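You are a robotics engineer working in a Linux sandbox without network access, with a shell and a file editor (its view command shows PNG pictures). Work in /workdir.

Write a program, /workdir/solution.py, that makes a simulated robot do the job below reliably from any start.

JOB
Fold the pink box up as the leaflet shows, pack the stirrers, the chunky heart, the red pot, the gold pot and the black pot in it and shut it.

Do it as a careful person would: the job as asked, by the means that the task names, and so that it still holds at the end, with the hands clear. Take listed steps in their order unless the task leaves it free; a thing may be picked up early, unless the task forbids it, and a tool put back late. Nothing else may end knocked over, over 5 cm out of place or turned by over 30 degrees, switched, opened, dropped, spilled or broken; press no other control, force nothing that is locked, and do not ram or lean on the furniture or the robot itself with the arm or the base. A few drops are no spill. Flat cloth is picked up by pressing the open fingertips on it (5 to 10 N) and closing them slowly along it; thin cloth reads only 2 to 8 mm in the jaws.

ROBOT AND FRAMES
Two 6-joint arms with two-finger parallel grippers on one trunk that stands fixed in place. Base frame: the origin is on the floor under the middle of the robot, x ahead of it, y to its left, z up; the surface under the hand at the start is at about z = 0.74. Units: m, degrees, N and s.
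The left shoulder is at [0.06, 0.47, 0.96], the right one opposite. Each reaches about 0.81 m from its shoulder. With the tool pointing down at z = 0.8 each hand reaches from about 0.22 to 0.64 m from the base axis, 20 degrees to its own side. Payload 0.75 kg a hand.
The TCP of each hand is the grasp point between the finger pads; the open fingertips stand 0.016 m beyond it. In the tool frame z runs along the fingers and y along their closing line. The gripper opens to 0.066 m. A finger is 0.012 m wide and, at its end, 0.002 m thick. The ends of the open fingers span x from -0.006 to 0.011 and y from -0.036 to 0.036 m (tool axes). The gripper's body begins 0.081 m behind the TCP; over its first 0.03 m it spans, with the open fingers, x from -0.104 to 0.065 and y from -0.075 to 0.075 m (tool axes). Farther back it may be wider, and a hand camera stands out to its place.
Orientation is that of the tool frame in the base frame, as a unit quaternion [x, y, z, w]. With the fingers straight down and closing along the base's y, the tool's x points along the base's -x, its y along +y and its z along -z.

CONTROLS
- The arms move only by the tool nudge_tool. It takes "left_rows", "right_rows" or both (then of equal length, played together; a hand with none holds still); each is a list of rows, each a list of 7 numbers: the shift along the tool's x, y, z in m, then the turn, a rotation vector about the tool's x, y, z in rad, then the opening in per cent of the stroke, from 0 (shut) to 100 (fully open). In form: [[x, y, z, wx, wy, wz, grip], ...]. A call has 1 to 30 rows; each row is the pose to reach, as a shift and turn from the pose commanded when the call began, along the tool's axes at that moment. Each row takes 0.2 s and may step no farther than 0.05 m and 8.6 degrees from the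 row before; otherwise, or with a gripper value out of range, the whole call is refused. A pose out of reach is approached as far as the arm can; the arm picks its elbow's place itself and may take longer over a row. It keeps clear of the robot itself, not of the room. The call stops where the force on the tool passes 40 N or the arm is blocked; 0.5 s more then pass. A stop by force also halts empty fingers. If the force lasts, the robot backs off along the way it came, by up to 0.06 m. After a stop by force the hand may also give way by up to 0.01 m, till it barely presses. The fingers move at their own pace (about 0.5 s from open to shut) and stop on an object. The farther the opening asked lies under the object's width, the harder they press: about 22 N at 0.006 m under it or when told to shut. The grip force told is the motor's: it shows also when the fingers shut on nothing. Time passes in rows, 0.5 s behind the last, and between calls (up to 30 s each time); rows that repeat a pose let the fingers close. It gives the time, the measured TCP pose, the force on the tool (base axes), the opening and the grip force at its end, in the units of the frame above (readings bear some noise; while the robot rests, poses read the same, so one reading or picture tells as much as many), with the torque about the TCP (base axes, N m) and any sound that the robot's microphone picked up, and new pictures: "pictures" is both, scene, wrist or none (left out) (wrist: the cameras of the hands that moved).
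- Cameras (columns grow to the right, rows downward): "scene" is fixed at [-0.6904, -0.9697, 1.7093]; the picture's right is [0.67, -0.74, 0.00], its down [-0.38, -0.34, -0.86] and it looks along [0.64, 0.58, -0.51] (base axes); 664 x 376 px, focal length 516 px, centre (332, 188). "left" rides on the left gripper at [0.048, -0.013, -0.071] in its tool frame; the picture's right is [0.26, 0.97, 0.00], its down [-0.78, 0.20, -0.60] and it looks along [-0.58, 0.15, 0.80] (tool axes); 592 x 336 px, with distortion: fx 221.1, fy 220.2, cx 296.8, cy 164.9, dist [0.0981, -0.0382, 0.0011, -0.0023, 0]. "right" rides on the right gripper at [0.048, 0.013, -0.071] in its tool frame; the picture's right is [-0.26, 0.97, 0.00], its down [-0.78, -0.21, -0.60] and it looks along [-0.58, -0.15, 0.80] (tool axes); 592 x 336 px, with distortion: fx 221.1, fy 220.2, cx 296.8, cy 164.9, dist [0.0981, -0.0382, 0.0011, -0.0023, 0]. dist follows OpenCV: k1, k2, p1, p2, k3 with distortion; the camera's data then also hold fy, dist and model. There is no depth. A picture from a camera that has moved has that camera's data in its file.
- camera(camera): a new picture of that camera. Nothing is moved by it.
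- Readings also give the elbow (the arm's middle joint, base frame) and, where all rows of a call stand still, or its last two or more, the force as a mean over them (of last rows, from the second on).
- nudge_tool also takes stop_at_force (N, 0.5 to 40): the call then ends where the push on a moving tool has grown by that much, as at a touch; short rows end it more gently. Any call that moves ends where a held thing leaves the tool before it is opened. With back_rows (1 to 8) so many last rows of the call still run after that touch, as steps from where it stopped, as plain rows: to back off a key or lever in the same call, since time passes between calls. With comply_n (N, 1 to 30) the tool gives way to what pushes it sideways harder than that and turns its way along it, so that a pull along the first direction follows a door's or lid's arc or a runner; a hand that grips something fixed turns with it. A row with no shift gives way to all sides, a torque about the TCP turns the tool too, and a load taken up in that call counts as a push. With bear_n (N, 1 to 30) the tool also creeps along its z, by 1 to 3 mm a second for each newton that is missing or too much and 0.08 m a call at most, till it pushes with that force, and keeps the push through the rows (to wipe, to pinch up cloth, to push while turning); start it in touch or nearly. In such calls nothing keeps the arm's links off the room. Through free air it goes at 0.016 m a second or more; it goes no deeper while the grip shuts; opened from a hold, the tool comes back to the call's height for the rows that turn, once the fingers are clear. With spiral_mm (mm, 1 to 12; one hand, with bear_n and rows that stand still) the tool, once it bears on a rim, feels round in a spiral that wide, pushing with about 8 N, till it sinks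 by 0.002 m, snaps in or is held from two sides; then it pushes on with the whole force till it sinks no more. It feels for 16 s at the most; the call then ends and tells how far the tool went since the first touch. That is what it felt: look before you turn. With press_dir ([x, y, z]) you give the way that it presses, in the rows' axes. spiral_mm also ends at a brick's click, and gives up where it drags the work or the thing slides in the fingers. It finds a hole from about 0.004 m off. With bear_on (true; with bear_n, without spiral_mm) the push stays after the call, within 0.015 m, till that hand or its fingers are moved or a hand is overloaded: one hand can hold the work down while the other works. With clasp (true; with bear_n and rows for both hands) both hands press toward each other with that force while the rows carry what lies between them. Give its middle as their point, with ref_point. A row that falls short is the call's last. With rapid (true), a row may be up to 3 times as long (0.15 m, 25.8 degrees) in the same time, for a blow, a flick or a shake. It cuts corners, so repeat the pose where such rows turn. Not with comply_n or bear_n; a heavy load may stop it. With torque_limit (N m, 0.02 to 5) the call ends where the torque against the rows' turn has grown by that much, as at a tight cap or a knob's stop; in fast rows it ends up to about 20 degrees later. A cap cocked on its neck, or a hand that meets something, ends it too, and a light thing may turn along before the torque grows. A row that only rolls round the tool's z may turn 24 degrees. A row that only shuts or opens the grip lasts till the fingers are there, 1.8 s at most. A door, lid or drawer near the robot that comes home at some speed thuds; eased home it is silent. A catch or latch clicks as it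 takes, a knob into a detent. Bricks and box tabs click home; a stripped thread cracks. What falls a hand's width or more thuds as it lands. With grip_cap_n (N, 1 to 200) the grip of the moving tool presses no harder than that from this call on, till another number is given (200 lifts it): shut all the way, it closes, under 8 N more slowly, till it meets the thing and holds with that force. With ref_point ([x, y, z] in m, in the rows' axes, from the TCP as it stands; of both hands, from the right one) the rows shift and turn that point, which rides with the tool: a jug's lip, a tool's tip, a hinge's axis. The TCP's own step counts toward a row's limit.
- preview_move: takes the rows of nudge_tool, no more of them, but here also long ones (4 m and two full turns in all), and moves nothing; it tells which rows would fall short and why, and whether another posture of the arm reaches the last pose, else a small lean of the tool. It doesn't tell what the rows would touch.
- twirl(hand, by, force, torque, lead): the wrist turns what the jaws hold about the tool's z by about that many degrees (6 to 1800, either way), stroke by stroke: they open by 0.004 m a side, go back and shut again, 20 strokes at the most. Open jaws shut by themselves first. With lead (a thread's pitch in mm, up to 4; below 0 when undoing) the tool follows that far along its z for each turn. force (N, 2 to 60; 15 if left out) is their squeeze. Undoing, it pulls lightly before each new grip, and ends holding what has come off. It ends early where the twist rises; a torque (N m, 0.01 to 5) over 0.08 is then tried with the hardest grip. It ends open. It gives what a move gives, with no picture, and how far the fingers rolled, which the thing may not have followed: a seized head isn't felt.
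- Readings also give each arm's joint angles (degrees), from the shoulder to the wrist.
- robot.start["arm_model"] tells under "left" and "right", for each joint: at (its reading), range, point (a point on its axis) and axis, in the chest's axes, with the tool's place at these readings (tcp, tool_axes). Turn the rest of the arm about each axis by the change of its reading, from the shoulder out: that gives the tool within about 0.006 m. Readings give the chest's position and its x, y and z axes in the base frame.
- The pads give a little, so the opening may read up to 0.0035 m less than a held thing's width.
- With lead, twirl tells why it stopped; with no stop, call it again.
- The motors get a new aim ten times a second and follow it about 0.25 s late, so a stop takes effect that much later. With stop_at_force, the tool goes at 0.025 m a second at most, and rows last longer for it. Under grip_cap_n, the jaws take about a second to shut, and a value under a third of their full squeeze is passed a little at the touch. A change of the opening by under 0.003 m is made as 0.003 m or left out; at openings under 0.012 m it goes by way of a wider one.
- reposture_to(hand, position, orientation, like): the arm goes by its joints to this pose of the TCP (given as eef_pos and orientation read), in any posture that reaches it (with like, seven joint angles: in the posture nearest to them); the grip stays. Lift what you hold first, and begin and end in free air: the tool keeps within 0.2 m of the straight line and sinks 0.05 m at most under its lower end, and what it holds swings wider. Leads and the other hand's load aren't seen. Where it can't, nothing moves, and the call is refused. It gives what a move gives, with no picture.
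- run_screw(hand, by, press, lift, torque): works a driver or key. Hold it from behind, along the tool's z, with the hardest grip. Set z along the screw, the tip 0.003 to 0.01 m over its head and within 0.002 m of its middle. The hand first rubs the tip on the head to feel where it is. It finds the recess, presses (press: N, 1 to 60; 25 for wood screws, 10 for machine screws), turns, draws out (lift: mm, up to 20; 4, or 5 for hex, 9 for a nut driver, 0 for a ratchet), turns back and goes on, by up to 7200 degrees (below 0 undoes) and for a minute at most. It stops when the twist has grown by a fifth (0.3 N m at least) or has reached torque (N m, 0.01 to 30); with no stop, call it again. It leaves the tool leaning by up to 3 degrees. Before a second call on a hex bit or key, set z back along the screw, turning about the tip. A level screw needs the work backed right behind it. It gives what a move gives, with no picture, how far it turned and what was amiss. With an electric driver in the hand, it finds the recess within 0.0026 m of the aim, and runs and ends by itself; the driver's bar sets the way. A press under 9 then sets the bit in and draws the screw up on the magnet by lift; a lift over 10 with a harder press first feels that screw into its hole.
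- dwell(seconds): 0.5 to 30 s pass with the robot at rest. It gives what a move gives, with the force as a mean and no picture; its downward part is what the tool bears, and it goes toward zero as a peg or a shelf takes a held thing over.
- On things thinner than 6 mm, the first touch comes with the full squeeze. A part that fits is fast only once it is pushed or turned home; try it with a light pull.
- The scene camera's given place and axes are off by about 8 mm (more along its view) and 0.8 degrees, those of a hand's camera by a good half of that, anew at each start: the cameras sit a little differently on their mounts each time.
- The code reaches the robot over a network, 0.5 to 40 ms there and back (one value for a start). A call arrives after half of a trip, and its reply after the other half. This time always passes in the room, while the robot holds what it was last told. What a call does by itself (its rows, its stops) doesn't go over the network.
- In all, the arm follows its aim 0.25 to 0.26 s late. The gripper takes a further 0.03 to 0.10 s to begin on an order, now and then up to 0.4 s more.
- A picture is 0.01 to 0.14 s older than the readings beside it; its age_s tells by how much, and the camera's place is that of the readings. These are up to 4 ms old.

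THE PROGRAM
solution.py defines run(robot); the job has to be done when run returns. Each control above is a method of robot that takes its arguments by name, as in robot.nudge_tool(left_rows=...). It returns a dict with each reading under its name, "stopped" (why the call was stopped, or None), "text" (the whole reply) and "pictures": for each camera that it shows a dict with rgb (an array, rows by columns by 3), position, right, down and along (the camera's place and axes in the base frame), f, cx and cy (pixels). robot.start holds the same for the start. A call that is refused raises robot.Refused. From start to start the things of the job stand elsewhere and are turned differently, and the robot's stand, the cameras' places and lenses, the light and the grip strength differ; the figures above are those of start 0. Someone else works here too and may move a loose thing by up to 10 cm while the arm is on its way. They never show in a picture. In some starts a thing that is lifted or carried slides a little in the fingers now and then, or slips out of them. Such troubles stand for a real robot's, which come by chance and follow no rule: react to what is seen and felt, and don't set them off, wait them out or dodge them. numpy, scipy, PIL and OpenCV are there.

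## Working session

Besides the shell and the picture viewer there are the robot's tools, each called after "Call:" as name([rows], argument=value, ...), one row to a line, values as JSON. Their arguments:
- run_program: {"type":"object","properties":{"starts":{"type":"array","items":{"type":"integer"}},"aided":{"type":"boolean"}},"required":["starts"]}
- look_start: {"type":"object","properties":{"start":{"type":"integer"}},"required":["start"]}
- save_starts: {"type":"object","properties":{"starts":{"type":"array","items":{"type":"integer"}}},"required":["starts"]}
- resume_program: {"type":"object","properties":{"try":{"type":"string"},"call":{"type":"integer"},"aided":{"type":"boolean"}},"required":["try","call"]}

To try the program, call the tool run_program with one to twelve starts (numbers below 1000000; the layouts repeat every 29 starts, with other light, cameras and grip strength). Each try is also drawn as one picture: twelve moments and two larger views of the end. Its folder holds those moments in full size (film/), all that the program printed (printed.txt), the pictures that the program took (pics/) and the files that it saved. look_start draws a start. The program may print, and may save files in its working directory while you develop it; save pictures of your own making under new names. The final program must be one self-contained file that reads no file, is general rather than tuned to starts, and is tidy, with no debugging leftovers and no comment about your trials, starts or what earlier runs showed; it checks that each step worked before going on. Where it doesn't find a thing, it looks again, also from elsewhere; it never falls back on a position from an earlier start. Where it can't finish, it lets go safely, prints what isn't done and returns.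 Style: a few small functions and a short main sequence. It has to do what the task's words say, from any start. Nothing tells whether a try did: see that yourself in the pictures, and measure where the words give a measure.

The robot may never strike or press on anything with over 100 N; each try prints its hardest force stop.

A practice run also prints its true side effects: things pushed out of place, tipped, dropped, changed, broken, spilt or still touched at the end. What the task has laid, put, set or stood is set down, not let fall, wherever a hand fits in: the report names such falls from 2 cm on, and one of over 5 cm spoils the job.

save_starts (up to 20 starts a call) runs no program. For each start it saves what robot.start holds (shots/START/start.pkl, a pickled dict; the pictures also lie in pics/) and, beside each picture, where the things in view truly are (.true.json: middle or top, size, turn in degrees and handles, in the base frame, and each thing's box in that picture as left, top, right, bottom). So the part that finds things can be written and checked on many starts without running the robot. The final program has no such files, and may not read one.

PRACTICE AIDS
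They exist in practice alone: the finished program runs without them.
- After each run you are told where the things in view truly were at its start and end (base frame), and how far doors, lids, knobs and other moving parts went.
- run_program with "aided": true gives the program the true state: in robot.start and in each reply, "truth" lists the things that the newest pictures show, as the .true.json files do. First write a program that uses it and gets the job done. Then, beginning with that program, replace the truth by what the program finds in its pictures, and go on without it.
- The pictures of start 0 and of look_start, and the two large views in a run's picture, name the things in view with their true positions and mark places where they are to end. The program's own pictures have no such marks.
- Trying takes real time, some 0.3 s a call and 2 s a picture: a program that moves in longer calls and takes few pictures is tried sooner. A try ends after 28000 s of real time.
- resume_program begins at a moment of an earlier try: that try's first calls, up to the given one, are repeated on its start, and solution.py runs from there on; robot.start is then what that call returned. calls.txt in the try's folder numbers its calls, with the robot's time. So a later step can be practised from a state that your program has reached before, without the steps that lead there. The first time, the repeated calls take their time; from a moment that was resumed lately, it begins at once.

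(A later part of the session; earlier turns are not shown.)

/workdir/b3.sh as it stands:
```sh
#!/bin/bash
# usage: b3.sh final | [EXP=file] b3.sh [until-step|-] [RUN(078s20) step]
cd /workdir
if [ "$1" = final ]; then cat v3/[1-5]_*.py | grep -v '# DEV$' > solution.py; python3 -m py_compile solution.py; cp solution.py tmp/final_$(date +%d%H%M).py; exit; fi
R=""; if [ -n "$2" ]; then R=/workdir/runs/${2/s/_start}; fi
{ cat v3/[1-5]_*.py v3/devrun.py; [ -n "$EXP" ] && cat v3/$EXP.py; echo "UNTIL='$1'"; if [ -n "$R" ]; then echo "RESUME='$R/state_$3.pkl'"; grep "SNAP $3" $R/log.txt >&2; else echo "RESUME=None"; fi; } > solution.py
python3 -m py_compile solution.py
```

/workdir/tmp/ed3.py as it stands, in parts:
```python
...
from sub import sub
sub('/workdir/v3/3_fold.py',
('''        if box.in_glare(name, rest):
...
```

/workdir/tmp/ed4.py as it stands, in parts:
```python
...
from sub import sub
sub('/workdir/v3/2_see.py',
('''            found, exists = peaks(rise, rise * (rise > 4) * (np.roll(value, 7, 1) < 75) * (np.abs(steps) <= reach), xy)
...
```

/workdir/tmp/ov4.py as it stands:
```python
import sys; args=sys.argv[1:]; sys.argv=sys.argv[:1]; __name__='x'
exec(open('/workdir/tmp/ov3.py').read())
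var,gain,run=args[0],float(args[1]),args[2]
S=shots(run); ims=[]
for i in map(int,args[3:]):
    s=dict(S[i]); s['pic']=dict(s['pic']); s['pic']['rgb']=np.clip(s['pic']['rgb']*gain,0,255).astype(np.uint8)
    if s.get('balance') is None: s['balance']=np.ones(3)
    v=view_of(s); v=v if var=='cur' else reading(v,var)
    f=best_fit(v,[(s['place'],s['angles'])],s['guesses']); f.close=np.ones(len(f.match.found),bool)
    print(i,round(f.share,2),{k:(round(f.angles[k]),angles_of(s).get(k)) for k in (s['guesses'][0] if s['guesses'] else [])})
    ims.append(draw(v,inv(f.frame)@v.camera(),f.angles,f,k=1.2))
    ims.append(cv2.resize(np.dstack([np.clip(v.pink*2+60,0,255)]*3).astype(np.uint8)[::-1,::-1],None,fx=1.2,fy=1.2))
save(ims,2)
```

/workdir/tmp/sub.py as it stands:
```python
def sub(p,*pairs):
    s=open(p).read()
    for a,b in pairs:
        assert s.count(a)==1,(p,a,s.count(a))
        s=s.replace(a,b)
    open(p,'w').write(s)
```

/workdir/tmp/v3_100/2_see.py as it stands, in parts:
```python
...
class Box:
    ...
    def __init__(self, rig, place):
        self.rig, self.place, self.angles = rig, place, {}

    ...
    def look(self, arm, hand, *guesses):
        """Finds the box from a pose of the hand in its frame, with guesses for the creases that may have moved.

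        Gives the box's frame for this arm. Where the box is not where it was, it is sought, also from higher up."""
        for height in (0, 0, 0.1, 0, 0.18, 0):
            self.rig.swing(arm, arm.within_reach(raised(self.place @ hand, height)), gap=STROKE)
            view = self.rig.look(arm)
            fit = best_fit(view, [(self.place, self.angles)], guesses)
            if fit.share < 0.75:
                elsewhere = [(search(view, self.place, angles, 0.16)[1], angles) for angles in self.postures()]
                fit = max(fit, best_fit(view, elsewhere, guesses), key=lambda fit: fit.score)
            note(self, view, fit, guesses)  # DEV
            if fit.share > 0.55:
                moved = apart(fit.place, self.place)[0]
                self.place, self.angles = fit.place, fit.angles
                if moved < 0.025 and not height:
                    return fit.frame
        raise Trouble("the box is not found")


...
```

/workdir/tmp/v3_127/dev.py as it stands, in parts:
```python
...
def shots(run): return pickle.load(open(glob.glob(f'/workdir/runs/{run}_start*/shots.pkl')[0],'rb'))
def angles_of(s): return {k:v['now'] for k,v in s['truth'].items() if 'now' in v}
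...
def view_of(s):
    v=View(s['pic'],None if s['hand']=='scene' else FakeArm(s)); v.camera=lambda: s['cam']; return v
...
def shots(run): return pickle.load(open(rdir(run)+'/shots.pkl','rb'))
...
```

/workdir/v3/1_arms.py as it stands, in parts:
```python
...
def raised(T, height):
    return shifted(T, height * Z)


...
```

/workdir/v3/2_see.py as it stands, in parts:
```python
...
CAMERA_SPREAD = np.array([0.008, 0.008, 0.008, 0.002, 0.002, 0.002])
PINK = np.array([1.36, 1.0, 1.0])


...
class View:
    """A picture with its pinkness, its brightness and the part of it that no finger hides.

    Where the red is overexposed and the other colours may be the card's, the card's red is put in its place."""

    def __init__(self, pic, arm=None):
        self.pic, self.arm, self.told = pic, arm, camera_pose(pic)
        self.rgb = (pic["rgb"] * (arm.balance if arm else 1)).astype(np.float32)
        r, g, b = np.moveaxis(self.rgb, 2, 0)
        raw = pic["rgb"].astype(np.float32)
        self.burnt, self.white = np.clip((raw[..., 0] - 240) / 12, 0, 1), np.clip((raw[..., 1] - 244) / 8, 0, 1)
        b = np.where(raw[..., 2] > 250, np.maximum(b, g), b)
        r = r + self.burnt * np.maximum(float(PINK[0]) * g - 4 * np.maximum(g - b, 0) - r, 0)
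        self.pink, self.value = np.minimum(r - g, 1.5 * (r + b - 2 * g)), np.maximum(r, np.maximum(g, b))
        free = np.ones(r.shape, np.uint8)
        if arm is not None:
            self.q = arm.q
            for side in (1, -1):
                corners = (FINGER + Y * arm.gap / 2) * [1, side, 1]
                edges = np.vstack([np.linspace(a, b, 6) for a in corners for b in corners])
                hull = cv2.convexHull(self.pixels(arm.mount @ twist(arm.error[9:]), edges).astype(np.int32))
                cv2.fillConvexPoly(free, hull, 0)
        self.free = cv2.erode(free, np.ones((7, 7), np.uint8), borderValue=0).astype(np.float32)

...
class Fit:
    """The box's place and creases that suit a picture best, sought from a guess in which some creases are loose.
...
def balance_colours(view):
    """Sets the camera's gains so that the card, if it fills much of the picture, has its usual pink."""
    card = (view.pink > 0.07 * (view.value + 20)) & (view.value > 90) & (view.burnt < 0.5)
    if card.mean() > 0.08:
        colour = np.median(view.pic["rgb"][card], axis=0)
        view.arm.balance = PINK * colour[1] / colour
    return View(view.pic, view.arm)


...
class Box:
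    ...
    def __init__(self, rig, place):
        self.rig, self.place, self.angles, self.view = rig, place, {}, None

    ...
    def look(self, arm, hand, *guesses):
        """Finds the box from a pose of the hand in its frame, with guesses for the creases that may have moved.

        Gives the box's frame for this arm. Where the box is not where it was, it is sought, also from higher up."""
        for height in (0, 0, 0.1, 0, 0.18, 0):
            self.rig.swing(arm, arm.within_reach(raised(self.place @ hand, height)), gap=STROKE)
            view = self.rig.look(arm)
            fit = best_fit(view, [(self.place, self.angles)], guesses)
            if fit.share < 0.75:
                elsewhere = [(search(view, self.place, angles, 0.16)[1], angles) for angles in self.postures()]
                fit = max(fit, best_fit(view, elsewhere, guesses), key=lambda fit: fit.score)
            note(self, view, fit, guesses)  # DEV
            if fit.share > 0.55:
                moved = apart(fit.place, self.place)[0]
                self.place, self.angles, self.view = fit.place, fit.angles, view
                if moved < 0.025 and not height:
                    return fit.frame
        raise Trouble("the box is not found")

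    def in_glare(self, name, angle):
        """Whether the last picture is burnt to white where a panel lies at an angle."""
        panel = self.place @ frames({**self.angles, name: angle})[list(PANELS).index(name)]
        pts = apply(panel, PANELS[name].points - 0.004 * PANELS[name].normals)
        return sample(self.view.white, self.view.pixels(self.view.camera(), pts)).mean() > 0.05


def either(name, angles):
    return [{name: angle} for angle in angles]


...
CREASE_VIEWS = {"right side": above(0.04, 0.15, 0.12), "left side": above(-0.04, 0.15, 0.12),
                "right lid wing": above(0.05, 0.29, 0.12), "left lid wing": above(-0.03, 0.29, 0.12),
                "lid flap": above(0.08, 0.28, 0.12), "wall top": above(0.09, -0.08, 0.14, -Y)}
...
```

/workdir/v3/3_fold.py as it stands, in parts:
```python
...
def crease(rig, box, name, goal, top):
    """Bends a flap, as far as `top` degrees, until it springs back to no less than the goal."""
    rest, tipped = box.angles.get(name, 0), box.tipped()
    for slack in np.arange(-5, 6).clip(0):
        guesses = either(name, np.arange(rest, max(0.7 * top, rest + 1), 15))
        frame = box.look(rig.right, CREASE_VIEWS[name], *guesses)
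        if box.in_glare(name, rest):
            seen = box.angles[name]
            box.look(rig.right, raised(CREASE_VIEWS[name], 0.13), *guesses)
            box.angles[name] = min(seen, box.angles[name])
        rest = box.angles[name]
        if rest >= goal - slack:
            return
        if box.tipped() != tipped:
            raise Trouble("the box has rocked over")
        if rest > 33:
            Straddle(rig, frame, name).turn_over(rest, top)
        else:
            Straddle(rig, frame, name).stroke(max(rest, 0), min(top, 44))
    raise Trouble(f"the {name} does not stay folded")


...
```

```bash
cd /workdir && head -13 runs/131_start319001/log.txt; sed -n '/SNAP crease_lid/,$p' runs/131_start319001/log.txt | cut -c1-150
```

```text
sight right 98 0.87 0.1
sight right 98 0.83 0.13
sight right 98 0.82 0.21
sight right 98 0.75 0.23
sight right 98 0.67 0.54
sight left 98 0.85 0.54
sight left 98 0.72 0.55
sight left 98 0.81 0.56
sight left 98 0.82 0.53
sight left 98 0.78 0.51
sight right 98 0.07 0.51
== SNAP raise_sides 28
[30] #0r 0.81 [335 -99 197] [ 0 -3 -1] LS:1/0
== SNAP crease_lid 441
[443] #47r 0.78 [387 -62 180] [ 0 -3  0] T:0 BW:37/38
[451] #48r 0.64 [375 -70 181] [ 0 11  0] T:1 BW:38/37
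[453] #49r 0.79 [375 -70 180] [ 0 11 -1] LLW:0/0
[455] #50r 0.63 [375 -71 180] [ 0 10 -1] LLW:3/0
[460]    seat floor 1.4 gap 52.6/51.8 8.1  t37
[464]    stroke 28 0.0 LLW=7 t37
[470] #51r 0.75 [375 -69 180] [ 0 12 -1] LLW:7/7
[472] #52r 0.56 [376 -70 180] [ 1 11 -1] LLW:13/7
[477]    seat floor 1.2 gap 54.1/51.5 8.1  t36
[484]    stroke 44 5.5 LLW=60 t36
[490] #53r 0.76 [374 -69 180] [-1 11 -1] LLW:35/33
[492] #54r 0.74 [374 -70 180] [-1 10 -1] LLW:34/33
[497]    seat floor 1.8 gap 58.3/58.0 2.1  t36
[502]    over 129 0.0 LLW=138 t36
[508] #55r 0.77 [373 -68 179] [ 0 12 -1] LLW:80/80
[513]    seat floor 1.9 gap 46.0/47.5 1.5  t35
[518]    over 152 0.1 LLW=158 t36
[524] #56r 0.72 [372 -68 179] [-1 11 -1] LLW:91/91
[526] #57r 0.71 [373 -68 180] [ 0 11  0] T:1 BW:36/35
[534] #58r 0.70 [404 -79 180] [ 2  9 -1] T:1 BW:36/36
[536] #59r 0.84 [401 -78 180] [-1 10 -1] RLW:2/0
[538] #60r 0.79 [403 -79 181] [ 1  9 -1] RLW:5/0
[543]    seat floor 3.1 gap 50.2/51.8 0.0  t35
[550]    stroke 44 4.5 RLW=52 t35
[556] #61r 0.77 [406 -77 180] [ 0 11 -1] RLW:94/28
[558] #62r 0.67 [406 -78 180] [ 0 10 -1] LF:28/28 RLW:88/28
[563]    seat floor 2.8 gap 46.4/47.4 0.1  t35
[570]    stroke 44 0.0 LF=97 t35
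STOP 571 stopped in row 1 (right hand): the held thing left the tool; the commanded pose is now the
[578] #63r 0.59 [406 -71 181] [-1  8  0] LF:55/55 RLW:87/28
[580] #64r 0.63 [407 -68 180] [ 0 11 -1] T:1 BW:36/35 RLW:87/28
[588] #65r 0.69 [376 -72 179] [ 0 -5 -1] T:0 BW:34/35 RLW:86/28
[590] #66r 0.73 [377 -74 180] [ 1 -7  0] LLW:95/90 RLW:86/28
[592] #67r 0.77 [377 -73 180] [ 1 -6  0] RLW:19/28
RETRY Traceback (most recent call last):
  File "solution.py", line 1746, in carry_out
    step(rig, box)
    ~~~~^^^^^^^^^^
  File "solution.py", line 1341, in crease_lid
    raise Trouble(f"the {name} has not stayed folded")
<run_path>.Trouble: the right lid wing has not stayed folded

[598] #68r 0.69 [377 -70 179] [ 1 -3 -1] T:0 BW:35/35 RLW:19/28
[606] #69r 0.66 [374 -70 181] [ 0 10  0] T:1 BW:34/35 RLW:20/28
[608] #70r 0.76 [376 -69 180] [ 2 11 -1] LLW:91/90 RLW:20/28
[610] #71r 0.78 [376 -69 181] [ 2 11  0] LLW:90/90 RLW:20/28
[612] #72r 0.73 [374 -69 181] [ 0 11  0] T:1 BW:35/35 RLW:20/28
[620] #73r 0.74 [404 -80 181] [ 0  8 -1] T:1 BW:34/35 RLW:20/28
[622] #74r 0.72 [403 -80 181] [-1  8 -1] RLW:95/28
[624] #75r 0.68 [404 -79 181] [ 0  9 -1] LF:55/55 RLW:88/28
[626] #76r 0.60 [403 -77 180] [-1 11 -2] T:1 BW:36/35 RLW:88/28
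[634] #77r 0.69 [377 -73 179] [ 1 -5 -1] T:0 BW:34/35 RLW:87/28
[636] #78r 0.73 [376 -75 180] [ 0 -7  0] LLW:94/90 RLW:88/28
[638] #79r 0.77 [377 -73 180] [ 1 -5  0] RLW:26/28
Traceback (most recent call last):
  File "solution.py", line 1746, in carry_out
    step(rig, box)
    ~~~~^^^^^^^^^^
  File "solution.py", line 1341, in crease_lid
    raise Trouble(f"the {name} has not stayed folded")
<run_path>.Trouble: the right lid wing has not stayed folded

During handling of the above exception, another exception occurred:

Traceback (most recent call last):
  File "solution.py", line 1861, in run
    carry_out(step, rig, box)
    ~~~~~~~~~^^^^^^^^^^^^^^^^
  File "solution.py", line 1750, in carry_out
    step(rig, box)
    ~~~~^^^^^^^^^^
  File "solution.py", line 1341, in crease_lid
    raise Trouble(f"the {name} has not stayed folded")
<run_path>.Trouble: the right lid wing has not stayed folded

real 556 cpu 116
```

```bash
cd /workdir && python3 tmp/ov4.py cur 1 131s319001 61 74 52 63
```

```text
61 0.8 {'right lid wing': (27, 27.5)}
74 0.73 {'right lid wing': (95, 27.5)}
52 0.55 {'left lid wing': (13, 7.1)}
63 0.6 {'lid flap': (55, 54.6)}
```

View /workdir/tmp/m.png

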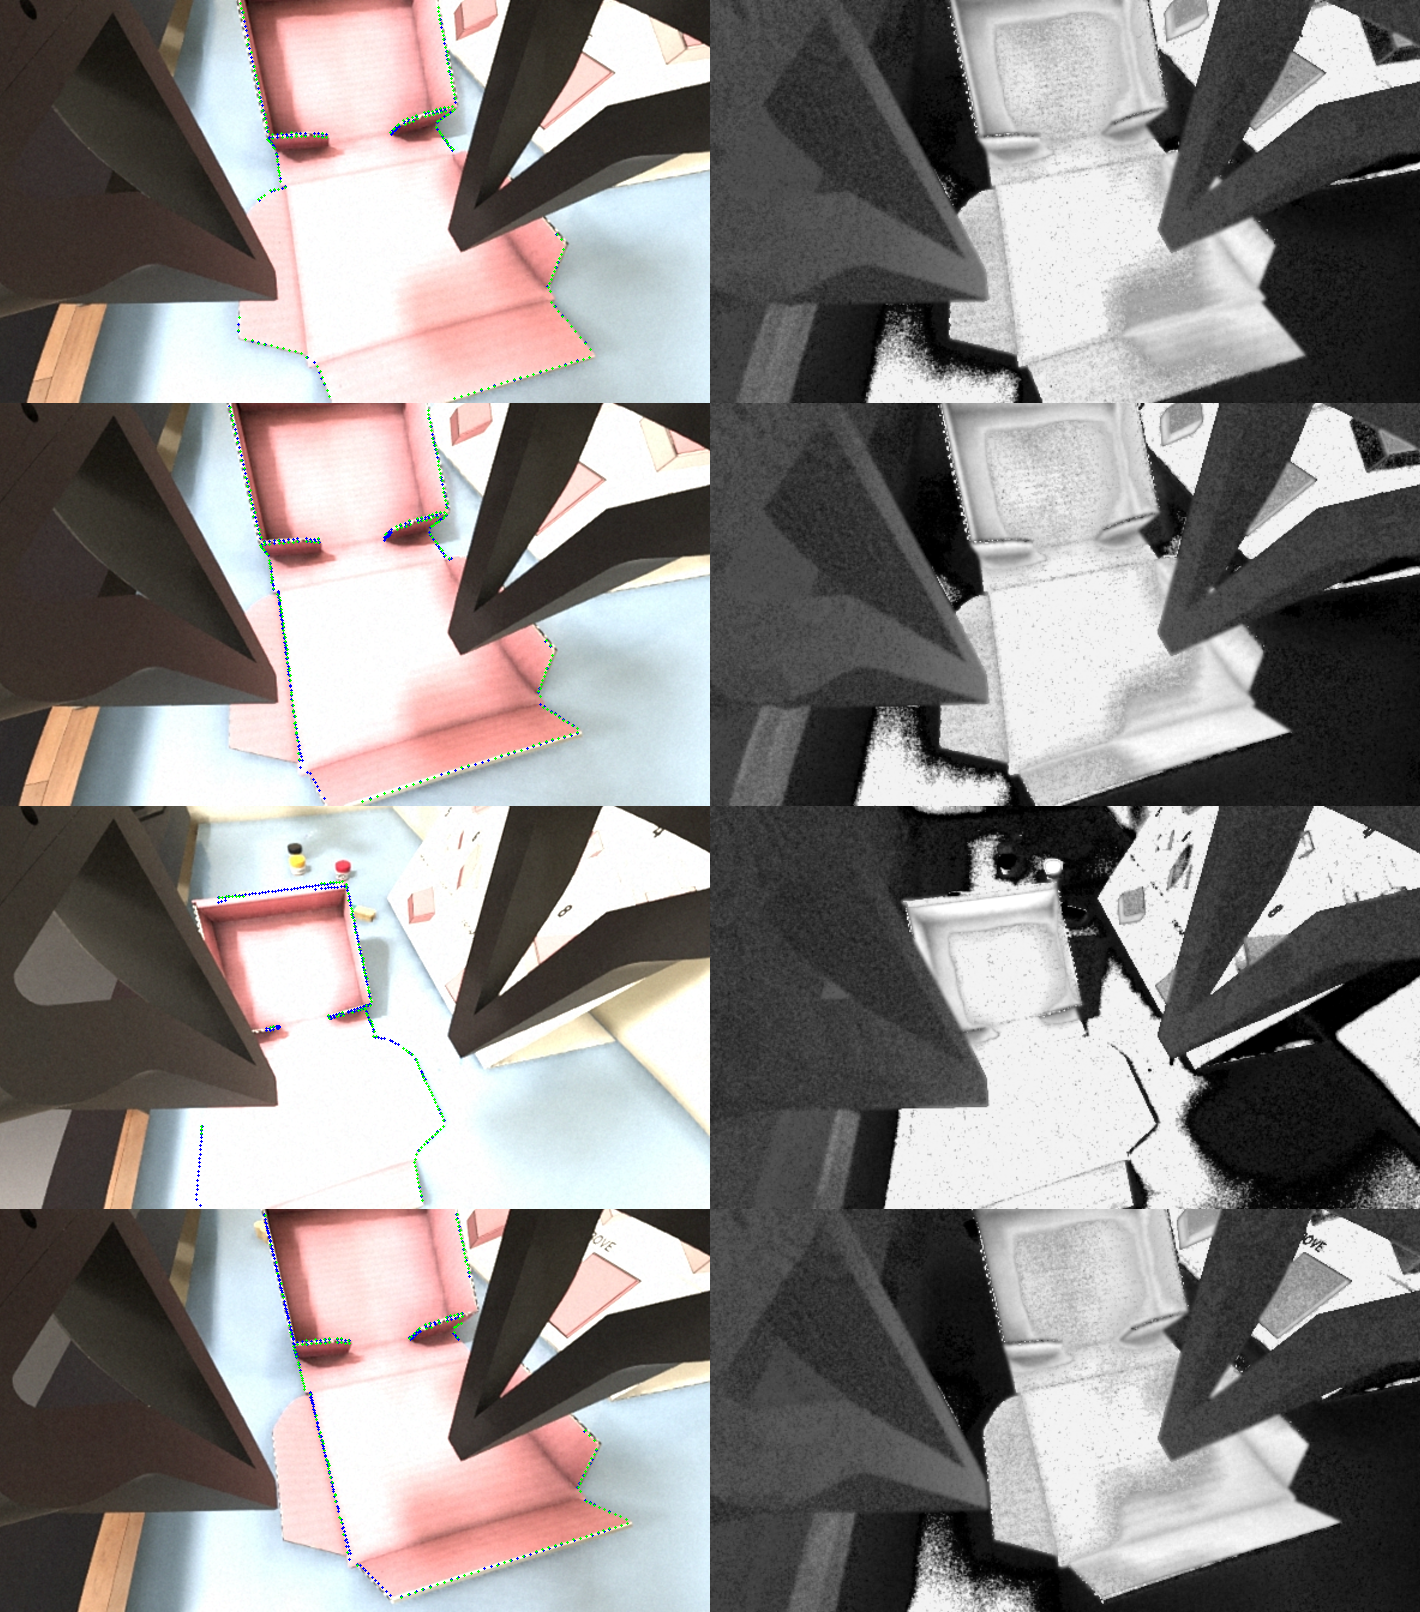

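```bash
cd /workdir && cat > tmp/ov8.py <<'E'
exec(open('/workdir/v3/dev.py').read())
S=shots('131s319001'); s=S[74]; print(s['balance'], [x['balance'] for x in S if x['hand']=='left'][0])
v=view_of(s); rgb=v.pic['rgb'][::-1,::-1]; P=v.pink[::-1,::-1]
y=int((740-403)/1.2)
for x in range(225,262,2): print(x,rgb[y,x],round(float(P[y,x])))
for n in (6,8,11,13,16):
    im=np.array(Image.open(f'/workdir/runs/128_start319001/pics/{n:03d}_right.png').convert('RGB')).astype(float); r,g,b=np.moveaxis(im,2,0)
    card=(r-g>12)&(r>90)&(r+b-2*g>8)
    print(n,card.mean(),[(lo,round((card&(g>lo)&(g<=lo+25)).mean(),3),np.median(im[card&(g>lo)&(g<=lo+25)],0)) for lo in (120,145,170,195,220)])
E
python3 tmp/ov8.py
```

```text
[1. 1. 1.] [0.9442 1.     1.0308]
225 [255 230 229] 79
227 [252 230 229] 79
229 [255 231 228] 71
231 [255 232 230] 76
233 [253 230 227] 71
235 [252 225 225] 81
237 [250 223 222] 68
239 [255 228 226] 74
241 [255 222 222] 80
243 [255 210 208] 68
245 [253 195 194] 66
247 [248 201 202] 64
249 [255 241 241] 87
251 [255 251 250] 86
253 [255 254 253] 91
255 [255 255 255] 92
257 [254 253 253] 91
259 [252 253 253] 91
261 [255 255 253] 92
6 0.2607987451737452 [(120, np.float64(0.015), array([183., 133., 102.])), (145, np.float64(0.004), array([215., 157., 151.])), (170, np.float64(0.015), array([253., 189., 182.])), (195, np.float64(0.066), array([254., 212., 207.])), (220, np.float64(0.136), array([255., 231., 230.]))]
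8 0.16924569658944658 [(120, np.float64(0.006), array([176., 127.,  92.])), (145, np.float64(0.002), array([200., 153., 119.])), (170, np.float64(0.002), array([245., 188., 182.])), (195, np.float64(0.036), array([254., 211., 205.])), (220, np.float64(0.066), array([255., 232., 228.]))]
11 0.17590693371943372 [(120, np.float64(0.004), array([184., 135., 121.])), (145, np.float64(0.003), array([209. , 157. , 147.5])), (170, np.float64(0.03), array([254., 190., 182.])), (195, np.float64(0.052), array([255., 207., 200.])), (220, np.float64(0.073), array([255., 232., 230.]))]
13 0.2006213803088803 [(120, np.float64(0.005), array([197., 134., 128.])), (145, np.float64(0.004), array([222., 157., 152.])), (170, np.float64(0.037), array([254., 187., 179.])), (195, np.float64(0.042), array([255., 206., 201.])), (220, np.float64(0.08), array([255., 235., 233.]))]
16 0.3186534749034749 [(120, np.float64(0.009), array([193., 130., 122.])), (145, np.float64(0.024), array([236., 161., 152.])), (170, np.float64(0.058), array([254., 185., 178.])), (195, np.float64(0.086), array([255., 209., 204.])), (220, np.float64(0.105), array([255., 231., 230.]))]
```

```bash
cd /workdir && cat > tmp/ov5.py <<'E'
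# ov5.py variant gain:run ...   (crease looks with all guesses, other angles from the truth)
import os; os.environ['OMP_NUM_THREADS']='1'; os.environ['OPENBLAS_NUM_THREADS']='1'
exec(open('/workdir/v3/dev.py').read()); cv2.setNumThreads(1)
def reading(v,var):
    if var=='cur': return v
    r,g,b=np.moveaxis(v.rgb,2,0); raw=v.pic['rgb'].astype(np.float32)
    v.value=np.maximum(r,np.maximum(g,b)).astype(np.float32)
    b=np.where(raw[...,2]>250,np.maximum(b,g),b)
    lev,tol=map(float,var.split(','))
    r=r+v.burnt*np.maximum(g+lev-4*np.maximum(g-b-tol,0)-r,0)
    v.pink=np.minimum(r-g,1.5*(r+b-2*g)).astype(np.float32)
    return v
var=sys.argv[1]
for item in sys.argv[2:]:
    gain,run=item.split(':'); gain=float(gain); bad=[]; sh=[]; es=[]; margins=[]
    for i,s in enumerate(shots(run)):
        if s['tag']!='box' or not s['guesses'] or len(s['guesses'][0])!=1: continue
        name=list(s['guesses'][0])[0]; tr=angles_of(s)
        if name not in CREASE_VIEWS or name not in tr or s['hand']!='right': continue
        s=dict(s); s['pic']=dict(s['pic']); s['pic']['rgb']=np.clip(s['pic']['rgb']*gain,0,255).astype(np.uint8)
        if s.get('balance') is None: s['balance']=np.ones(3)
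        angles={k:(tr[k] if k in tr and abs(tr[k]-a)>8 else a) for k,a in s['angles'].items()}
        v=reading(view_of(s),var); fs=[Fit(v,s['place'],{**angles,**g},g) for g in either(name,np.arange(0,106 if name!='wall top' else 30,15))]
        f=max(fs,key=lambda f:f.score); e=f.angles[name]-tr[name]; sh.append(f.share); es.append(abs(e))
        good=[x.score for x in fs if abs(x.angles[name]-tr[name])<20]; wrong=[x.score for x in fs if abs(x.angles[name]-tr[name])>=20]
        if good and wrong: margins.append(max(good)-max(wrong))
        if abs(e)>5: bad.append(f"{i}{'^' if s['cam'][2,3]>1.0 else ''}:{tr[name]:.0f}{e:+.0f}")
    print(var,item,len(sh),'share %.3f min %.2f err %.2f'%(np.mean(sh),min(sh),np.median(es)),'margins',np.sort(margins)[:5].round(),*bad,flush=True)
E
D="1:131s319001 1:130s319001 1:102s170 1.2:102s170 1.7:126s209"
(python3 tmp/ov5.py cur $D > tmp/o1.txt 2>&1 & python3 tmp/ov5.py 66,5 $D > tmp/o2.txt 2>&1; wait); cat tmp/o1.txt tmp/o2.txt
```

```text
cur 1:131s319001 45 share 0.760 min 0.52 err 0.80 margins [-27. -15.  -2.   5.   5.] 12:41+57 52^:7+6 61:28+67 74:28+67
cur 1:130s319001 52 share 0.768 min 0.65 err 0.95 margins [ 5.  6. 18. 21. 23.] 64^:0+8 79^:0+7 81^:1+15
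cur 1:102s170 29 share 0.821 min 0.68 err 0.33 margins [30. 36. 37. 41. 43.]
cur 1.2:102s170 29 share 0.690 min 0.54 err 1.54 margins [-18. -14. -14.  10.  11.] 1:25+73 10:68+37 39:28+8 40:28+6 46:29+67
cur 1.7:126s209 27 share 0.780 min 0.62 err 0.42 margins [19. 26. 29. 38. 40.]
66,5 1:131s319001 45 share 0.770 min 0.43 err 0.65 margins [ 8. 10. 17. 18. 21.] 52^:7+6 60^:0+13 66^:90+5
66,5 1:130s319001 52 share 0.776 min 0.67 err 0.95 margins [ 4.  8. 11. 19. 22.] 81^:1+17
66,5 1:102s170 29 share 0.830 min 0.77 err 0.59 margins [39. 41. 41. 43. 47.]
66,5 1.2:102s170 29 share 0.738 min 0.55 err 1.57 margins [-3. -3.  7. 19. 28.] 1:25+73 39:28+7 40:28+8 46:29+74
66,5 1.7:126s209 27 share 0.782 min 0.61 err 0.53 margins [20. 31. 36. 36. 41.]
```

```bash
cd /workdir && cat > tmp/ed5.py <<'E'
import sys; sys.path.insert(0,'/workdir/tmp')
from sub import sub
sub('/workdir/v3/2_see.py',
('''        b = np.where(raw[..., 2] > 250, np.maximum(b, g), b)
        r = r + self.burnt * np.maximum(float(PINK[0]) * g - 4 * np.maximum(g - b, 0) - r, 0)
        self.pink, self.value = np.minimum(r - g, 1.5 * (r + b - 2 * g)), np.maximum(r, np.maximum(g, b))
''','''        b = np.where(raw[..., 2] > 250, np.maximum(b, g), b)
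        r = r + self.burnt * np.maximum(g + BRIGHT_PINK - 4 * np.maximum(g - b - 5, 0) - r, 0)
        self.pink, self.value = np.minimum(r - g, 1.5 * (r + b - 2 * g)), self.rgb.max(2)
'''),
('PINK = np.array([1.36, 1.0, 1.0])\n','PINK, BRIGHT_PINK = np.array([1.36, 1.0, 1.0]), 66\n'),
('''    Where the red is overexposed and the other colours may be the card's, the card's red is put in its place."""
''','''    Where the red is overexposed and the other colours may be the card's, the pinkness is that of brightly lit card."""
'''))
E
python3 tmp/ed5.py; python3 tmp/ov4.py cur 1.2 102s170 1 46 39 10
```

```text
1 0.77 {'right side': (25, 24.8)}
46 0.67 {'right lid wing': (103, 28.9)}
39 0.6 {'left lid wing': (35, 27.5)}
10 0.74 {'left side': (73, 68.5)}
```

View /workdir/tmp/m.png

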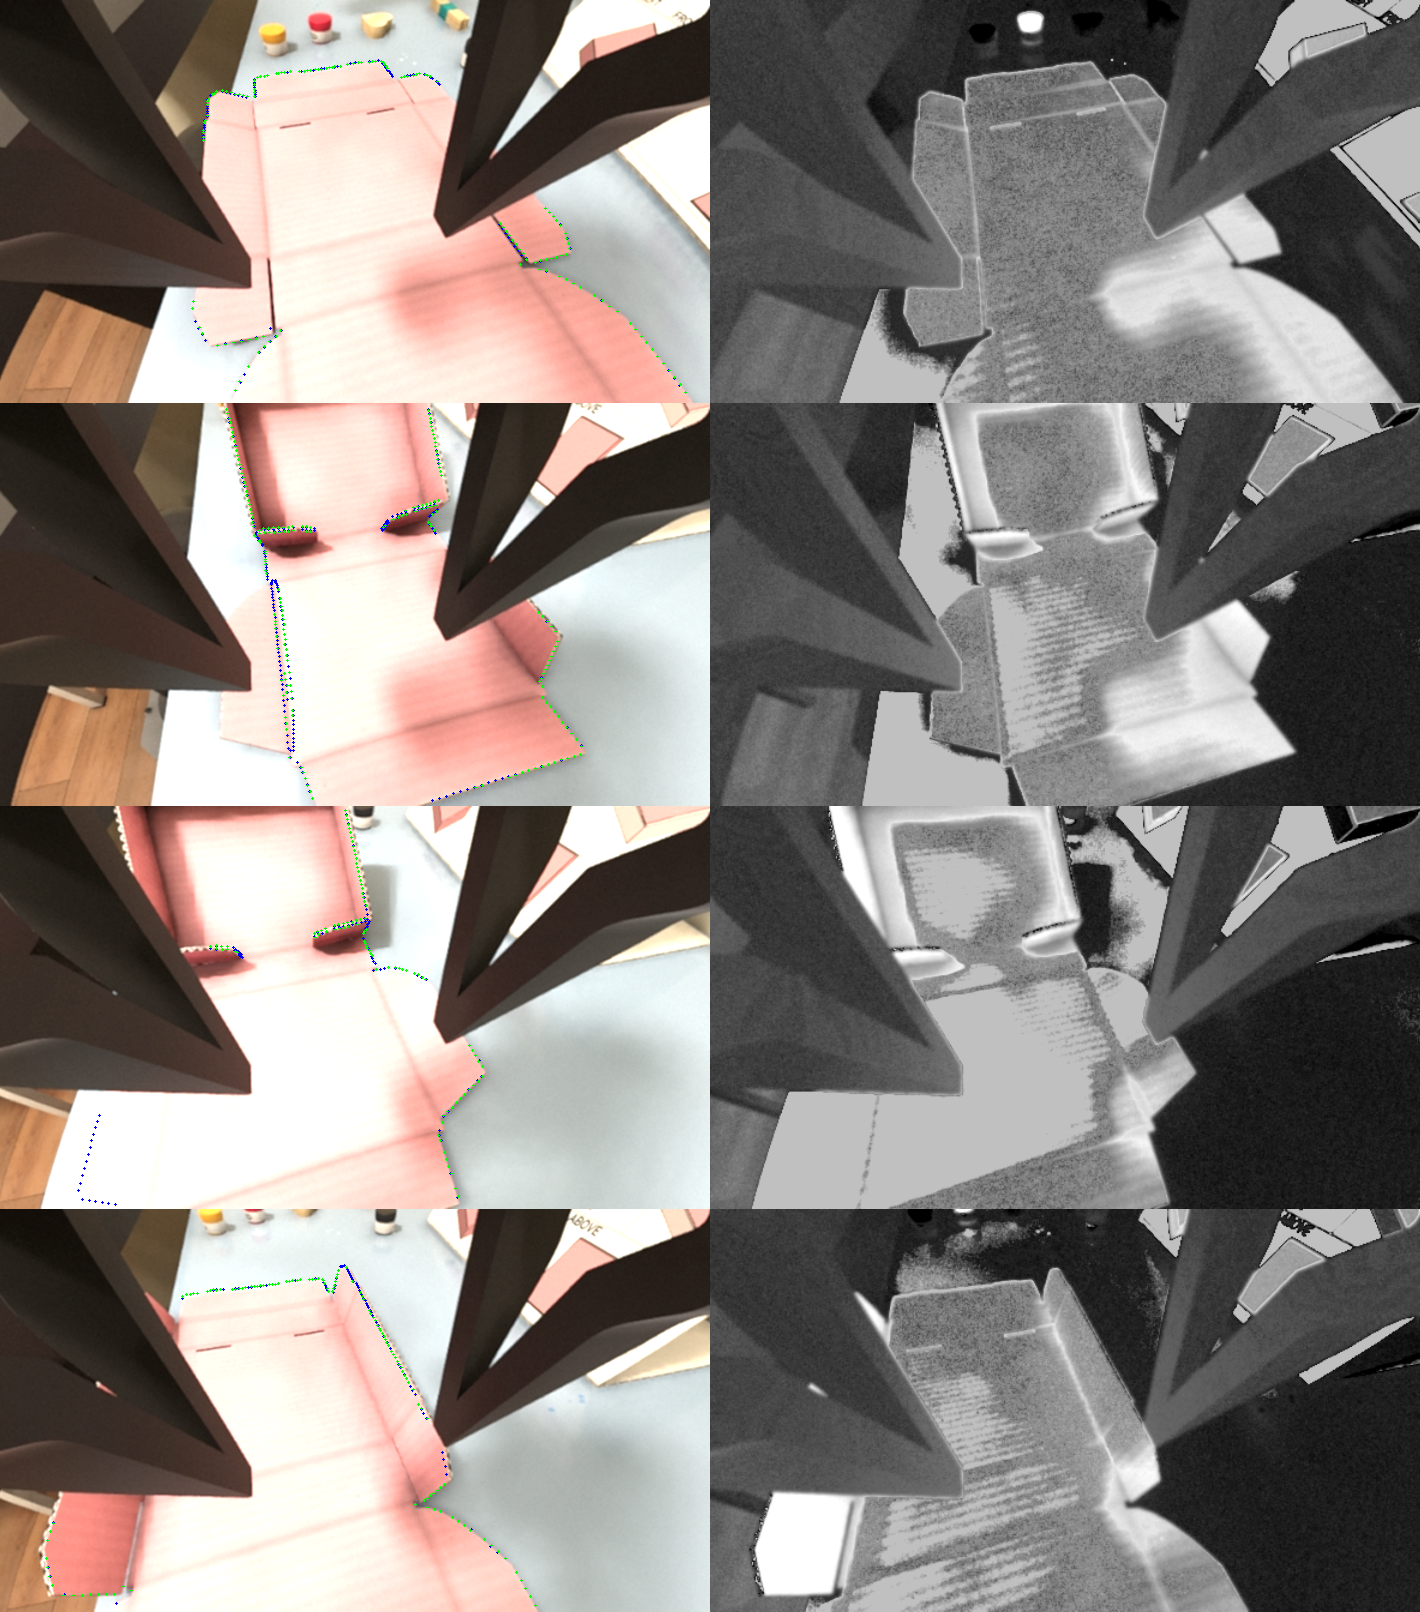

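```bash
cd /workdir && cat > tmp/ed6.py <<'E'
import sys; sys.path.insert(0,'/workdir/tmp')
from sub import sub
s=open('/workdir/v3/2_see.py').read()
a=s.index('    def in_glare('); b=s.index('\n\ndef either(')
open('/workdir/v3/2_see.py','w').write(s[:a].rstrip('\n')+'\n'+s[b:])
sub('/workdir/v3/2_see.py',
('''    card = (view.pink > 0.07 * (view.value + 20)) & (view.value > 90) & (view.burnt < 0.5)
    if card.mean() > 0.08:
        colour = np.median(view.pic["rgb"][card], axis=0)
        view.arm.balance = PINK * colour[1] / colour
''','''    card, raw = (view.pink > 0.07 * (view.value + 20)) & (view.value > 90), view.pic["rgb"]
    for channel in (0, 2):
        usable = card & (raw[..., [1, channel]].max(2) < 246)
        if usable.mean() > 0.08:
            view.arm.balance[channel] = PINK[channel] * np.median(raw[usable, 1]) / np.median(raw[usable, channel])
'''),
('self.rig, self.place, self.angles, self.view = rig, place, {}, None','self.rig, self.place, self.angles = rig, place, {}'),
('self.place, self.angles, self.view = fit.place, fit.angles, view','self.place, self.angles = fit.place, fit.angles'))
sub('/workdir/v3/3_fold.py',
('''        if box.in_glare(name, rest):
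            seen = box.angles[name]
            box.look(rig.right, raised(CREASE_VIEWS[name], 0.13), *guesses)
            box.angles[name] = min(seen, box.angles[name])
''',''))
E
python3 tmp/ed6.py; diff -r tmp/v3_127 v3 -x devrun.py -x __pycache__
(python3 tmp/ov3.py cur 1 126s208 126s209 126s210 126s211 126s212 126s213 119s201 > tmp/o1.txt 2>&1 & python3 tmp/ov3.py old 1 126s211 126s212 126s213 119s201 > tmp/o2.txt 2>&1; wait); cat tmp/o1.txt tmp/o2.txt
```

```text
diff -r -x devrun.py -x __pycache__ tmp/v3_127/2_see.py v3/2_see.py
140c140
< PINK = np.array([1.36, 1.0, 1.0])
---
> PINK, BRIGHT_PINK = np.array([1.36, 1.0, 1.0]), 66
163c163
<     Where the red is overexposed and the other colours suit the card, the card's red is put in its place."""
---
>     Where the red is overexposed and the other colours may be the card's, the pinkness is that of brightly lit card."""
171,172c171,173
<         r = r + self.burnt * (1 - self.white) * np.maximum(float(PINK[0]) * g - 4 * np.maximum(g - b, 0) - r, 0)
<         self.pink, self.value = np.minimum(r - g, 1.5 * (r + b - 2 * g)), np.maximum(r, np.maximum(g, b))
---
>         b = np.where(raw[..., 2] > 250, np.maximum(b, g), b)
>         r = r + self.burnt * np.maximum(g + BRIGHT_PINK - 4 * np.maximum(g - b - 5, 0) - r, 0)
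>         self.pink, self.value = np.minimum(r - g, 1.5 * (r + b - 2 * g)), self.rgb.max(2)
280c281
<     evidence = view.free * np.where(is_pink, 1, -1.0 * (view.value > 70))
---
>     evidence = view.free * (1 - view.white) * np.where(is_pink, 1, -1.0 * (view.value > 70))
332c333,334
<             found, exists = peaks(rise, rise * (rise > 4) * (np.roll(value, 7, 1) < 75) * (np.abs(steps) <= reach), xy)
---
>             dark = np.roll(value, 7, 1) < np.maximum(75, 0.5 * np.roll(value, -7, 1))
>             found, exists = peaks(rise, rise * (rise > 4) * dark * (np.abs(steps) <= reach), xy)
364,367c366,370
<     card = (view.pink > 0.07 * (view.value + 20)) & (view.value > 90) & (view.burnt < 0.5)
<     if card.mean() > 0.08:
<         colour = np.median(view.pic["rgb"][card], axis=0)
<         view.arm.balance = PINK * colour[1] / colour
---
>     card, raw = (view.pink > 0.07 * (view.value + 20)) & (view.value > 90), view.pic["rgb"]
>     for channel in (0, 2):
>         usable = card & (raw[..., [1, channel]].max(2) < 246)
>         if usable.mean() > 0.08:
>             view.arm.balance[channel] = PINK[channel] * np.median(raw[usable, 1]) / np.median(raw[usable, channel])
425c428
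<         self.rig, self.place, self.angles, self.view = rig, place, {}, None
---
>         self.rig, self.place, self.angles = rig, place, {}
449c452
<                 self.place, self.angles, self.view = fit.place, fit.angles, view
---
>                 self.place, self.angles = fit.place, fit.angles
453,458d455
< 
<     def in_glare(self, name, angle):
<         """Whether the last picture is burnt to white where a panel lies at an angle."""
<         panel = self.place @ frames({**self.angles, name: angle})[list(PANELS).index(name)]
<         pts = apply(panel, PANELS[name].points - 0.004 * PANELS[name].normals)
<         return sample(self.view.white, self.view.pixels(self.view.camera(), pts)).mean() > 0.05
diff -r -x devrun.py -x __pycache__ tmp/v3_127/3_fold.py v3/3_fold.py
110,111d109
<         if box.in_glare(name, rest):
<             box.look(rig.right, raised(CREASE_VIEWS[name], 0.13), *guesses)
cur 1.0 126s208 76 share 0.830 min 0.69 <.6: 0 err med 0.52 [] 41s
cur 1.0 126s209 69 share 0.818 min 0.66 <.6: 0 err med 0.45 [] 38s
cur 1.0 126s210 74 share 0.835 min 0.73 <.6: 0 err med 0.51 [] 38s
cur 1.0 126s211 74 share 0.795 min 0.65 <.6: 0 err med 0.69 [] 39s
cur 1.0 126s212 78 share 0.830 min 0.70 <.6: 0 err med 0.46 [] 40s
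cur 1.0 126s213 69 share 0.809 min 0.65 <.6: 0 err med 0.43 [] 34s
cur 1.0 119s201 75 share 0.794 min 0.67 <.6: 0 err med 0.34 [] 38s
old 1.0 126s211 74 share 0.796 min 0.65 <.6: 0 err med 0.64 [] 41s
old 1.0 126s212 78 share 0.830 min 0.70 <.6: 0 err med 0.46 [] 45s
old 1.0 126s213 69 share 0.809 min 0.65 <.6: 0 err med 0.43 [] 40s
old 1.0 119s201 75 share 0.808 min 0.67 <.6: 0 err med 0.44 [] 41s
```

```bash
cd /workdir && ./b3.sh - && echo built
```

```text
built
```

Call:
run_program(starts=[319001,170,225], aided=true)

```text
start 319001: the program ran to its end; ended at 1579 s after 802 calls; force stops 0; side effects: none; picture: runs/132_start319001/film.png
truly, at the start (base frame, m): pink box middle [0.335, -0.096, 0.741], turned -162.0 degrees; stirrers middle [0.511, 0.105, 0.748], turned -38.0 degrees; pink box inside top [0.336, -0.098, 0.743], turned -162.0 degrees; chunky heart middle [0.314, 0.184, 0.749], turned 116.0 degrees; red pot middle [0.533, 0.252, 0.755], turned -40.0 degrees; gold pot middle [0.433, 0.301, 0.755], turned 124.0 degrees; black pot middle [0.435, 0.368, 0.755], turned -47.0 degrees; pink box front wall middle [0.301, 0.011, 0.741], turned to -0.0 degrees (shut 90.0, open 0.0); pink box left side middle [0.452, -0.058, 0.741], turned to 0.0 degrees (shut 90.0, open 0.0); pink box wall top middle [0.292, 0.038, 0.741], turned to -0.0 degrees (shut 90.0, open 0.0); pink box left front ear middle [0.417, 0.049, 0.741], turned to -0.0 degrees (shut 90.0, open 0.0); pink box inner wall middle [0.283, 0.065, 0.741], turned to -0.0 degrees (shut 90.0, open 0.0); pink box back wall middle [0.37, -0.203, 0.741], turned to -0.0 degrees (shut 90.0, open 0.0); pink box right side middle [0.219, -0.134, 0.741], turned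 to 0.0 degrees (shut 90.0, open 0.0); pink box left back ear middle [0.486, -0.165, 0.741], turned to 0.0 degrees (shut 90.0, open 0.0); pink box right back ear middle [0.254, -0.24, 0.741], turned to 0.0 degrees (shut 90.0, open 0.0)
truly, at the end (base frame, m): pink box middle [0.375, -0.064, 0.741], turned -180.0 degrees; pink box back wall middle [0.376, -0.151, 0.767], turned to 89.9 degrees (shut 90.0, open 0.0); pink box lid middle [0.375, -0.069, 0.789], turned to 92.4 degrees (shut 90.0, open 0.0); pink box wall top middle [0.375, 0.02, 0.793], turned to 88.2 degrees (shut 90.0, open 0.0); pink box right lid wing middle [0.285, -0.067, 0.769], turned to 93.5 degrees (shut 90.0, open 0.0); pink box right side middle [0.279, -0.065, 0.767], turned to 89.5 degrees (shut 90.0, open 0.0); pink box front wall middle [0.375, 0.023, 0.767], turned to 89.4 degrees (shut 90.0, open 0.0); pink box inner wall middle [0.375, 0.016, 0.768], turned to 91.0 degrees (shut 90.0, open 0.0); pink box left side middle [0.472, -0.063, 0.767], turned to 89.5 degrees (shut 90.0, open 0.0)
truly, parts that move: pink box front wall turns from 90 (shut) to 0 (open) degrees: -0 at the start, -2.2 to 91.5 on the way, 89.4 at the end; pink box left side turns from 90 (shut) to 0 (open) degrees: 0 at the start, 0 to 140.9 on the way, 89.5 at the end; pink box wall top turns from 90 (shut) to 0 (open) degrees: -0 at the start, -0.4 to 91.6 on the way, 88.2 at the end; pink box left front ear turns from 90 (shut) to 0 (open) degrees: -0 at the start, -13.6 to 147 on the way, 89.6 at the end; pink box inner wall turns from 90 (shut) to 0 (open) degrees: -0 at the start, -0.9 to 110.4 on the way, 91 at the end; pink box back wall turns from 90 (shut) to 0 (open) degrees: -0 at the start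, -0.5 to 90.5 on the way, 89.9 at the end; pink box right side turns from 90 (shut) to 0 (open) degrees: 0 at the start, 0 to 131.9 on the way, 89.5 at the end; pink box left back ear turns from 90 (shut) to 0 (open) degrees: 0 at the start, -13.6 to 146.7 on the way, 89.6 at the end
ended

start 170: the program ran to its end; ended at 1525 s after 792 calls; force stops 0; side effects: none; picture: runs/132_start170/film.png
truly, at the start (base frame, m): pink box middle [0.377, -0.043, 0.741], turned -170.0 degrees; stirrers middle [0.579, 0.313, 0.748], turned -80.0 degrees; pink box inside top [0.378, -0.045, 0.743], turned -170.0 degrees; chunky heart middle [0.443, 0.277, 0.749], turned -122.0 degrees; red pot middle [0.353, 0.252, 0.755], turned -69.0 degrees; gold pot middle [0.283, 0.216, 0.755], turned -89.0 degrees; black pot middle [0.57, 0.146, 0.755], turned -161.0 degrees; pink box front wall middle [0.357, 0.067, 0.741], turned to -0.0 degrees (shut 90.0, open 0.0); pink box right side middle [0.257, -0.065, 0.741], turned to 0.0 degrees (shut 90.0, open 0.0); pink box wall top middle [0.352, 0.096, 0.741], turned to -0.0 degrees (shut 90.0, open 0.0); pink box back wall middle [0.397, -0.154, 0.741], turned to -0.0 degrees (shut 90.0, open 0.0); pink box right front ear middle [0.237, 0.046, 0.741], turned to -0.0 degrees (shut 90.0, open 0.0); pink box left side middle [0.498, -0.021, 0.741], turned to 0.0 degrees (shut 90.0, open 0.0); pink box inner wall middle [0.347, 0.124, 0.741], turned to -0.0 degrees (shut 90.0, open 0.0); pink box right back ear middle [0.277, -0.175, 0.741], turned to 0.0 degrees (shut 90.0, open 0.0); pink box left front ear middle [0.477, 0.089, 0.741], turned to -0.0 degrees (shut 90.0, open 0.0)
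truly, at the end (base frame, m): pink box middle [0.375, -0.068, 0.741], turned 180.0 degrees; pink box back wall middle [0.374, -0.155, 0.767], turned to 87.7 degrees (shut 90.0, open 0.0); pink box lid middle [0.375, -0.075, 0.789], turned to 94.6 degrees (shut 90.0, open 0.0); pink box right lid wing middle [0.283, -0.072, 0.769], turned to 91.5 degrees (shut 90.0, open 0.0); pink box wall top middle [0.375, 0.016, 0.793], turned to 89.2 degrees (shut 90.0, open 0.0); pink box right side middle [0.278, -0.067, 0.767], turned to 89.6 degrees (shut 90.0, open 0.0); pink box front wall middle [0.375, 0.019, 0.767], turned to 89.4 degrees (shut 90.0, open 0.0); pink box inner wall middle [0.375, 0.012, 0.768], turned to 90.1 degrees (shut 90.0, open 0.0); pink box left side middle [0.471, -0.068, 0.767], turned to 89.6 degrees (shut 90.0, open 0.0)
truly, parts that move: pink box front wall turns from 90 (shut) to 0 (open) degrees: -0 at the start, -2.5 to 91.9 on the way, 89.4 at the end; pink box right side turns from 90 (shut) to 0 (open) degrees: 0 at the start, 0 to 126 on the way, 89.6 at the end; pink box wall top turns from 90 (shut) to 0 (open) degrees: -0 at the start, -0.5 to 92.6 on the way, 89.2 at the end; pink box back wall turns from 90 (shut) to 0 (open) degrees: -0 at the start, -1.4 to 90.5 on the way, 87.7 at the end; pink box right front ear turns from 90 (shut) to 0 (open) degrees: -0 at the start, -0.4 to 148 on the way, 89.6 at the end; pink box left side turns from 90 (shut) to 0 (open) degrees: 0 at the start, 0 to 142.4 on the way, 89.6 at the end; pink box inner wall turns from 90 (shut) to 0 (open) degrees: -0 at the start, -1 to 109.8 on the way, 90.1 at the end; pink box right back ear turns from 90 (shut) to 0 (open) degrees: 0 at the start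, 0 to 148.4 on the way, 89.5 at the end
ended

start 225: the program ran to its end; ended at 1531 s after 785 calls; force stops 0; side effects: none; picture: runs/132_start225/film.png
truly, at the start (base frame, m): pink box middle [0.432, -0.062, 0.741], turned -177.0 degrees; stirrers middle [0.599, 0.216, 0.748], turned 51.0 degrees; pink box inside top [0.432, -0.064, 0.743], turned -177.0 degrees; chunky heart middle [0.286, 0.36, 0.749], turned -172.0 degrees; red pot middle [0.298, 0.287, 0.755], turned 29.0 degrees; gold pot middle [0.418, 0.201, 0.755], turned 38.0 degrees; black pot middle [0.494, 0.382, 0.755], turned -77.0 degrees; pink box right side middle [0.31, -0.069, 0.741], turned to 0.0 degrees (shut 90.0, open 0.0); pink box right front ear middle [0.304, 0.043, 0.741], turned to -0.0 degrees (shut 90.0, open 0.0); pink box front wall middle [0.425, 0.05, 0.741], turned to -0.0 degrees (shut 90.0, open 0.0); pink box right back ear middle [0.316, -0.18, 0.741], turned to 0.0 degrees (shut 90.0, open 0.0); pink box wall top middle [0.424, 0.079, 0.741], turned to -0.0 degrees (shut 90.0, open 0.0); pink box inner wall middle [0.422, 0.107, 0.741], turned to -0.0 degrees (shut 90.0, open 0.0); pink box back wall middle [0.438, -0.174, 0.741], turned to -0.0 degrees (shut 90.0, open 0.0); pink box left side middle [0.554, -0.055, 0.741], turned to 0.0 degrees (shut 90.0, open 0.0); pink box right lid wing middle [0.332, -0.291, 0.741], turned to 0.0 degrees (shut 90.0, open 0.0)
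truly, at the end (base frame, m): pink box back wall middle [0.372, -0.15, 0.767], turned to 87.7 degrees (shut 90.0, open 0.0); pink box wall top middle [0.374, 0.021, 0.793], turned to 88.1 degrees (shut 90.0, open 0.0); pink box lid middle [0.373, -0.07, 0.789], turned to 94.6 degrees (shut 90.0, open 0.0); pink box right lid wing middle [0.282, -0.066, 0.769], turned to 92.2 degrees (shut 90.0, open 0.0); pink box front wall middle [0.374, 0.024, 0.767], turned to 89.4 degrees (shut 90.0, open 0.0); pink box right side middle [0.277, -0.062, 0.767], turned to 89.7 degrees (shut 90.0, open 0.0); pink box inner wall middle [0.374, 0.017, 0.768], turned to 91.1 degrees (shut 90.0, open 0.0); pink box left side middle [0.47, -0.064, 0.767], turned to 89.7 degrees (shut 90.0, open 0.0)
truly, parts that move: pink box right side turns from 90 (shut) to 0 (open) degrees: 0 at the start, 0 to 127.6 on the way, 89.7 at the end; pink box right front ear turns from 90 (shut) to 0 (open) degrees: -0 at the start, -0.5 to 147.8 on the way, 89.6 at the end; pink box front wall turns from 90 (shut) to 0 (open) degrees: -0 at the start, -2 to 90.7 on the way, 89.4 at the end; pink box right back ear turns from 90 (shut) to 0 (open) degrees: 0 at the start, 0 to 148.1 on the way, 89.5 at the end; pink box wall top turns from 90 (shut) to 0 (open) degrees: -0 at the start, -0.5 to 91.8 on the way, 88.1 at the end; pink box inner wall turns from 90 (shut) to 0 (open) degrees: -0 at the start, -1.2 to 110.2 on the way, 91.1 at the end; pink box back wall turns from 90 (shut) to 0 (open) degrees: -0 at the start, -0.4 to 90.5 on the way, 87.7 at the end; pink box left side turns from 90 (shut) to 0 (open) degrees: 0 at the start, 0 to 143.7 on the way, 89.7 at the end
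ended
```

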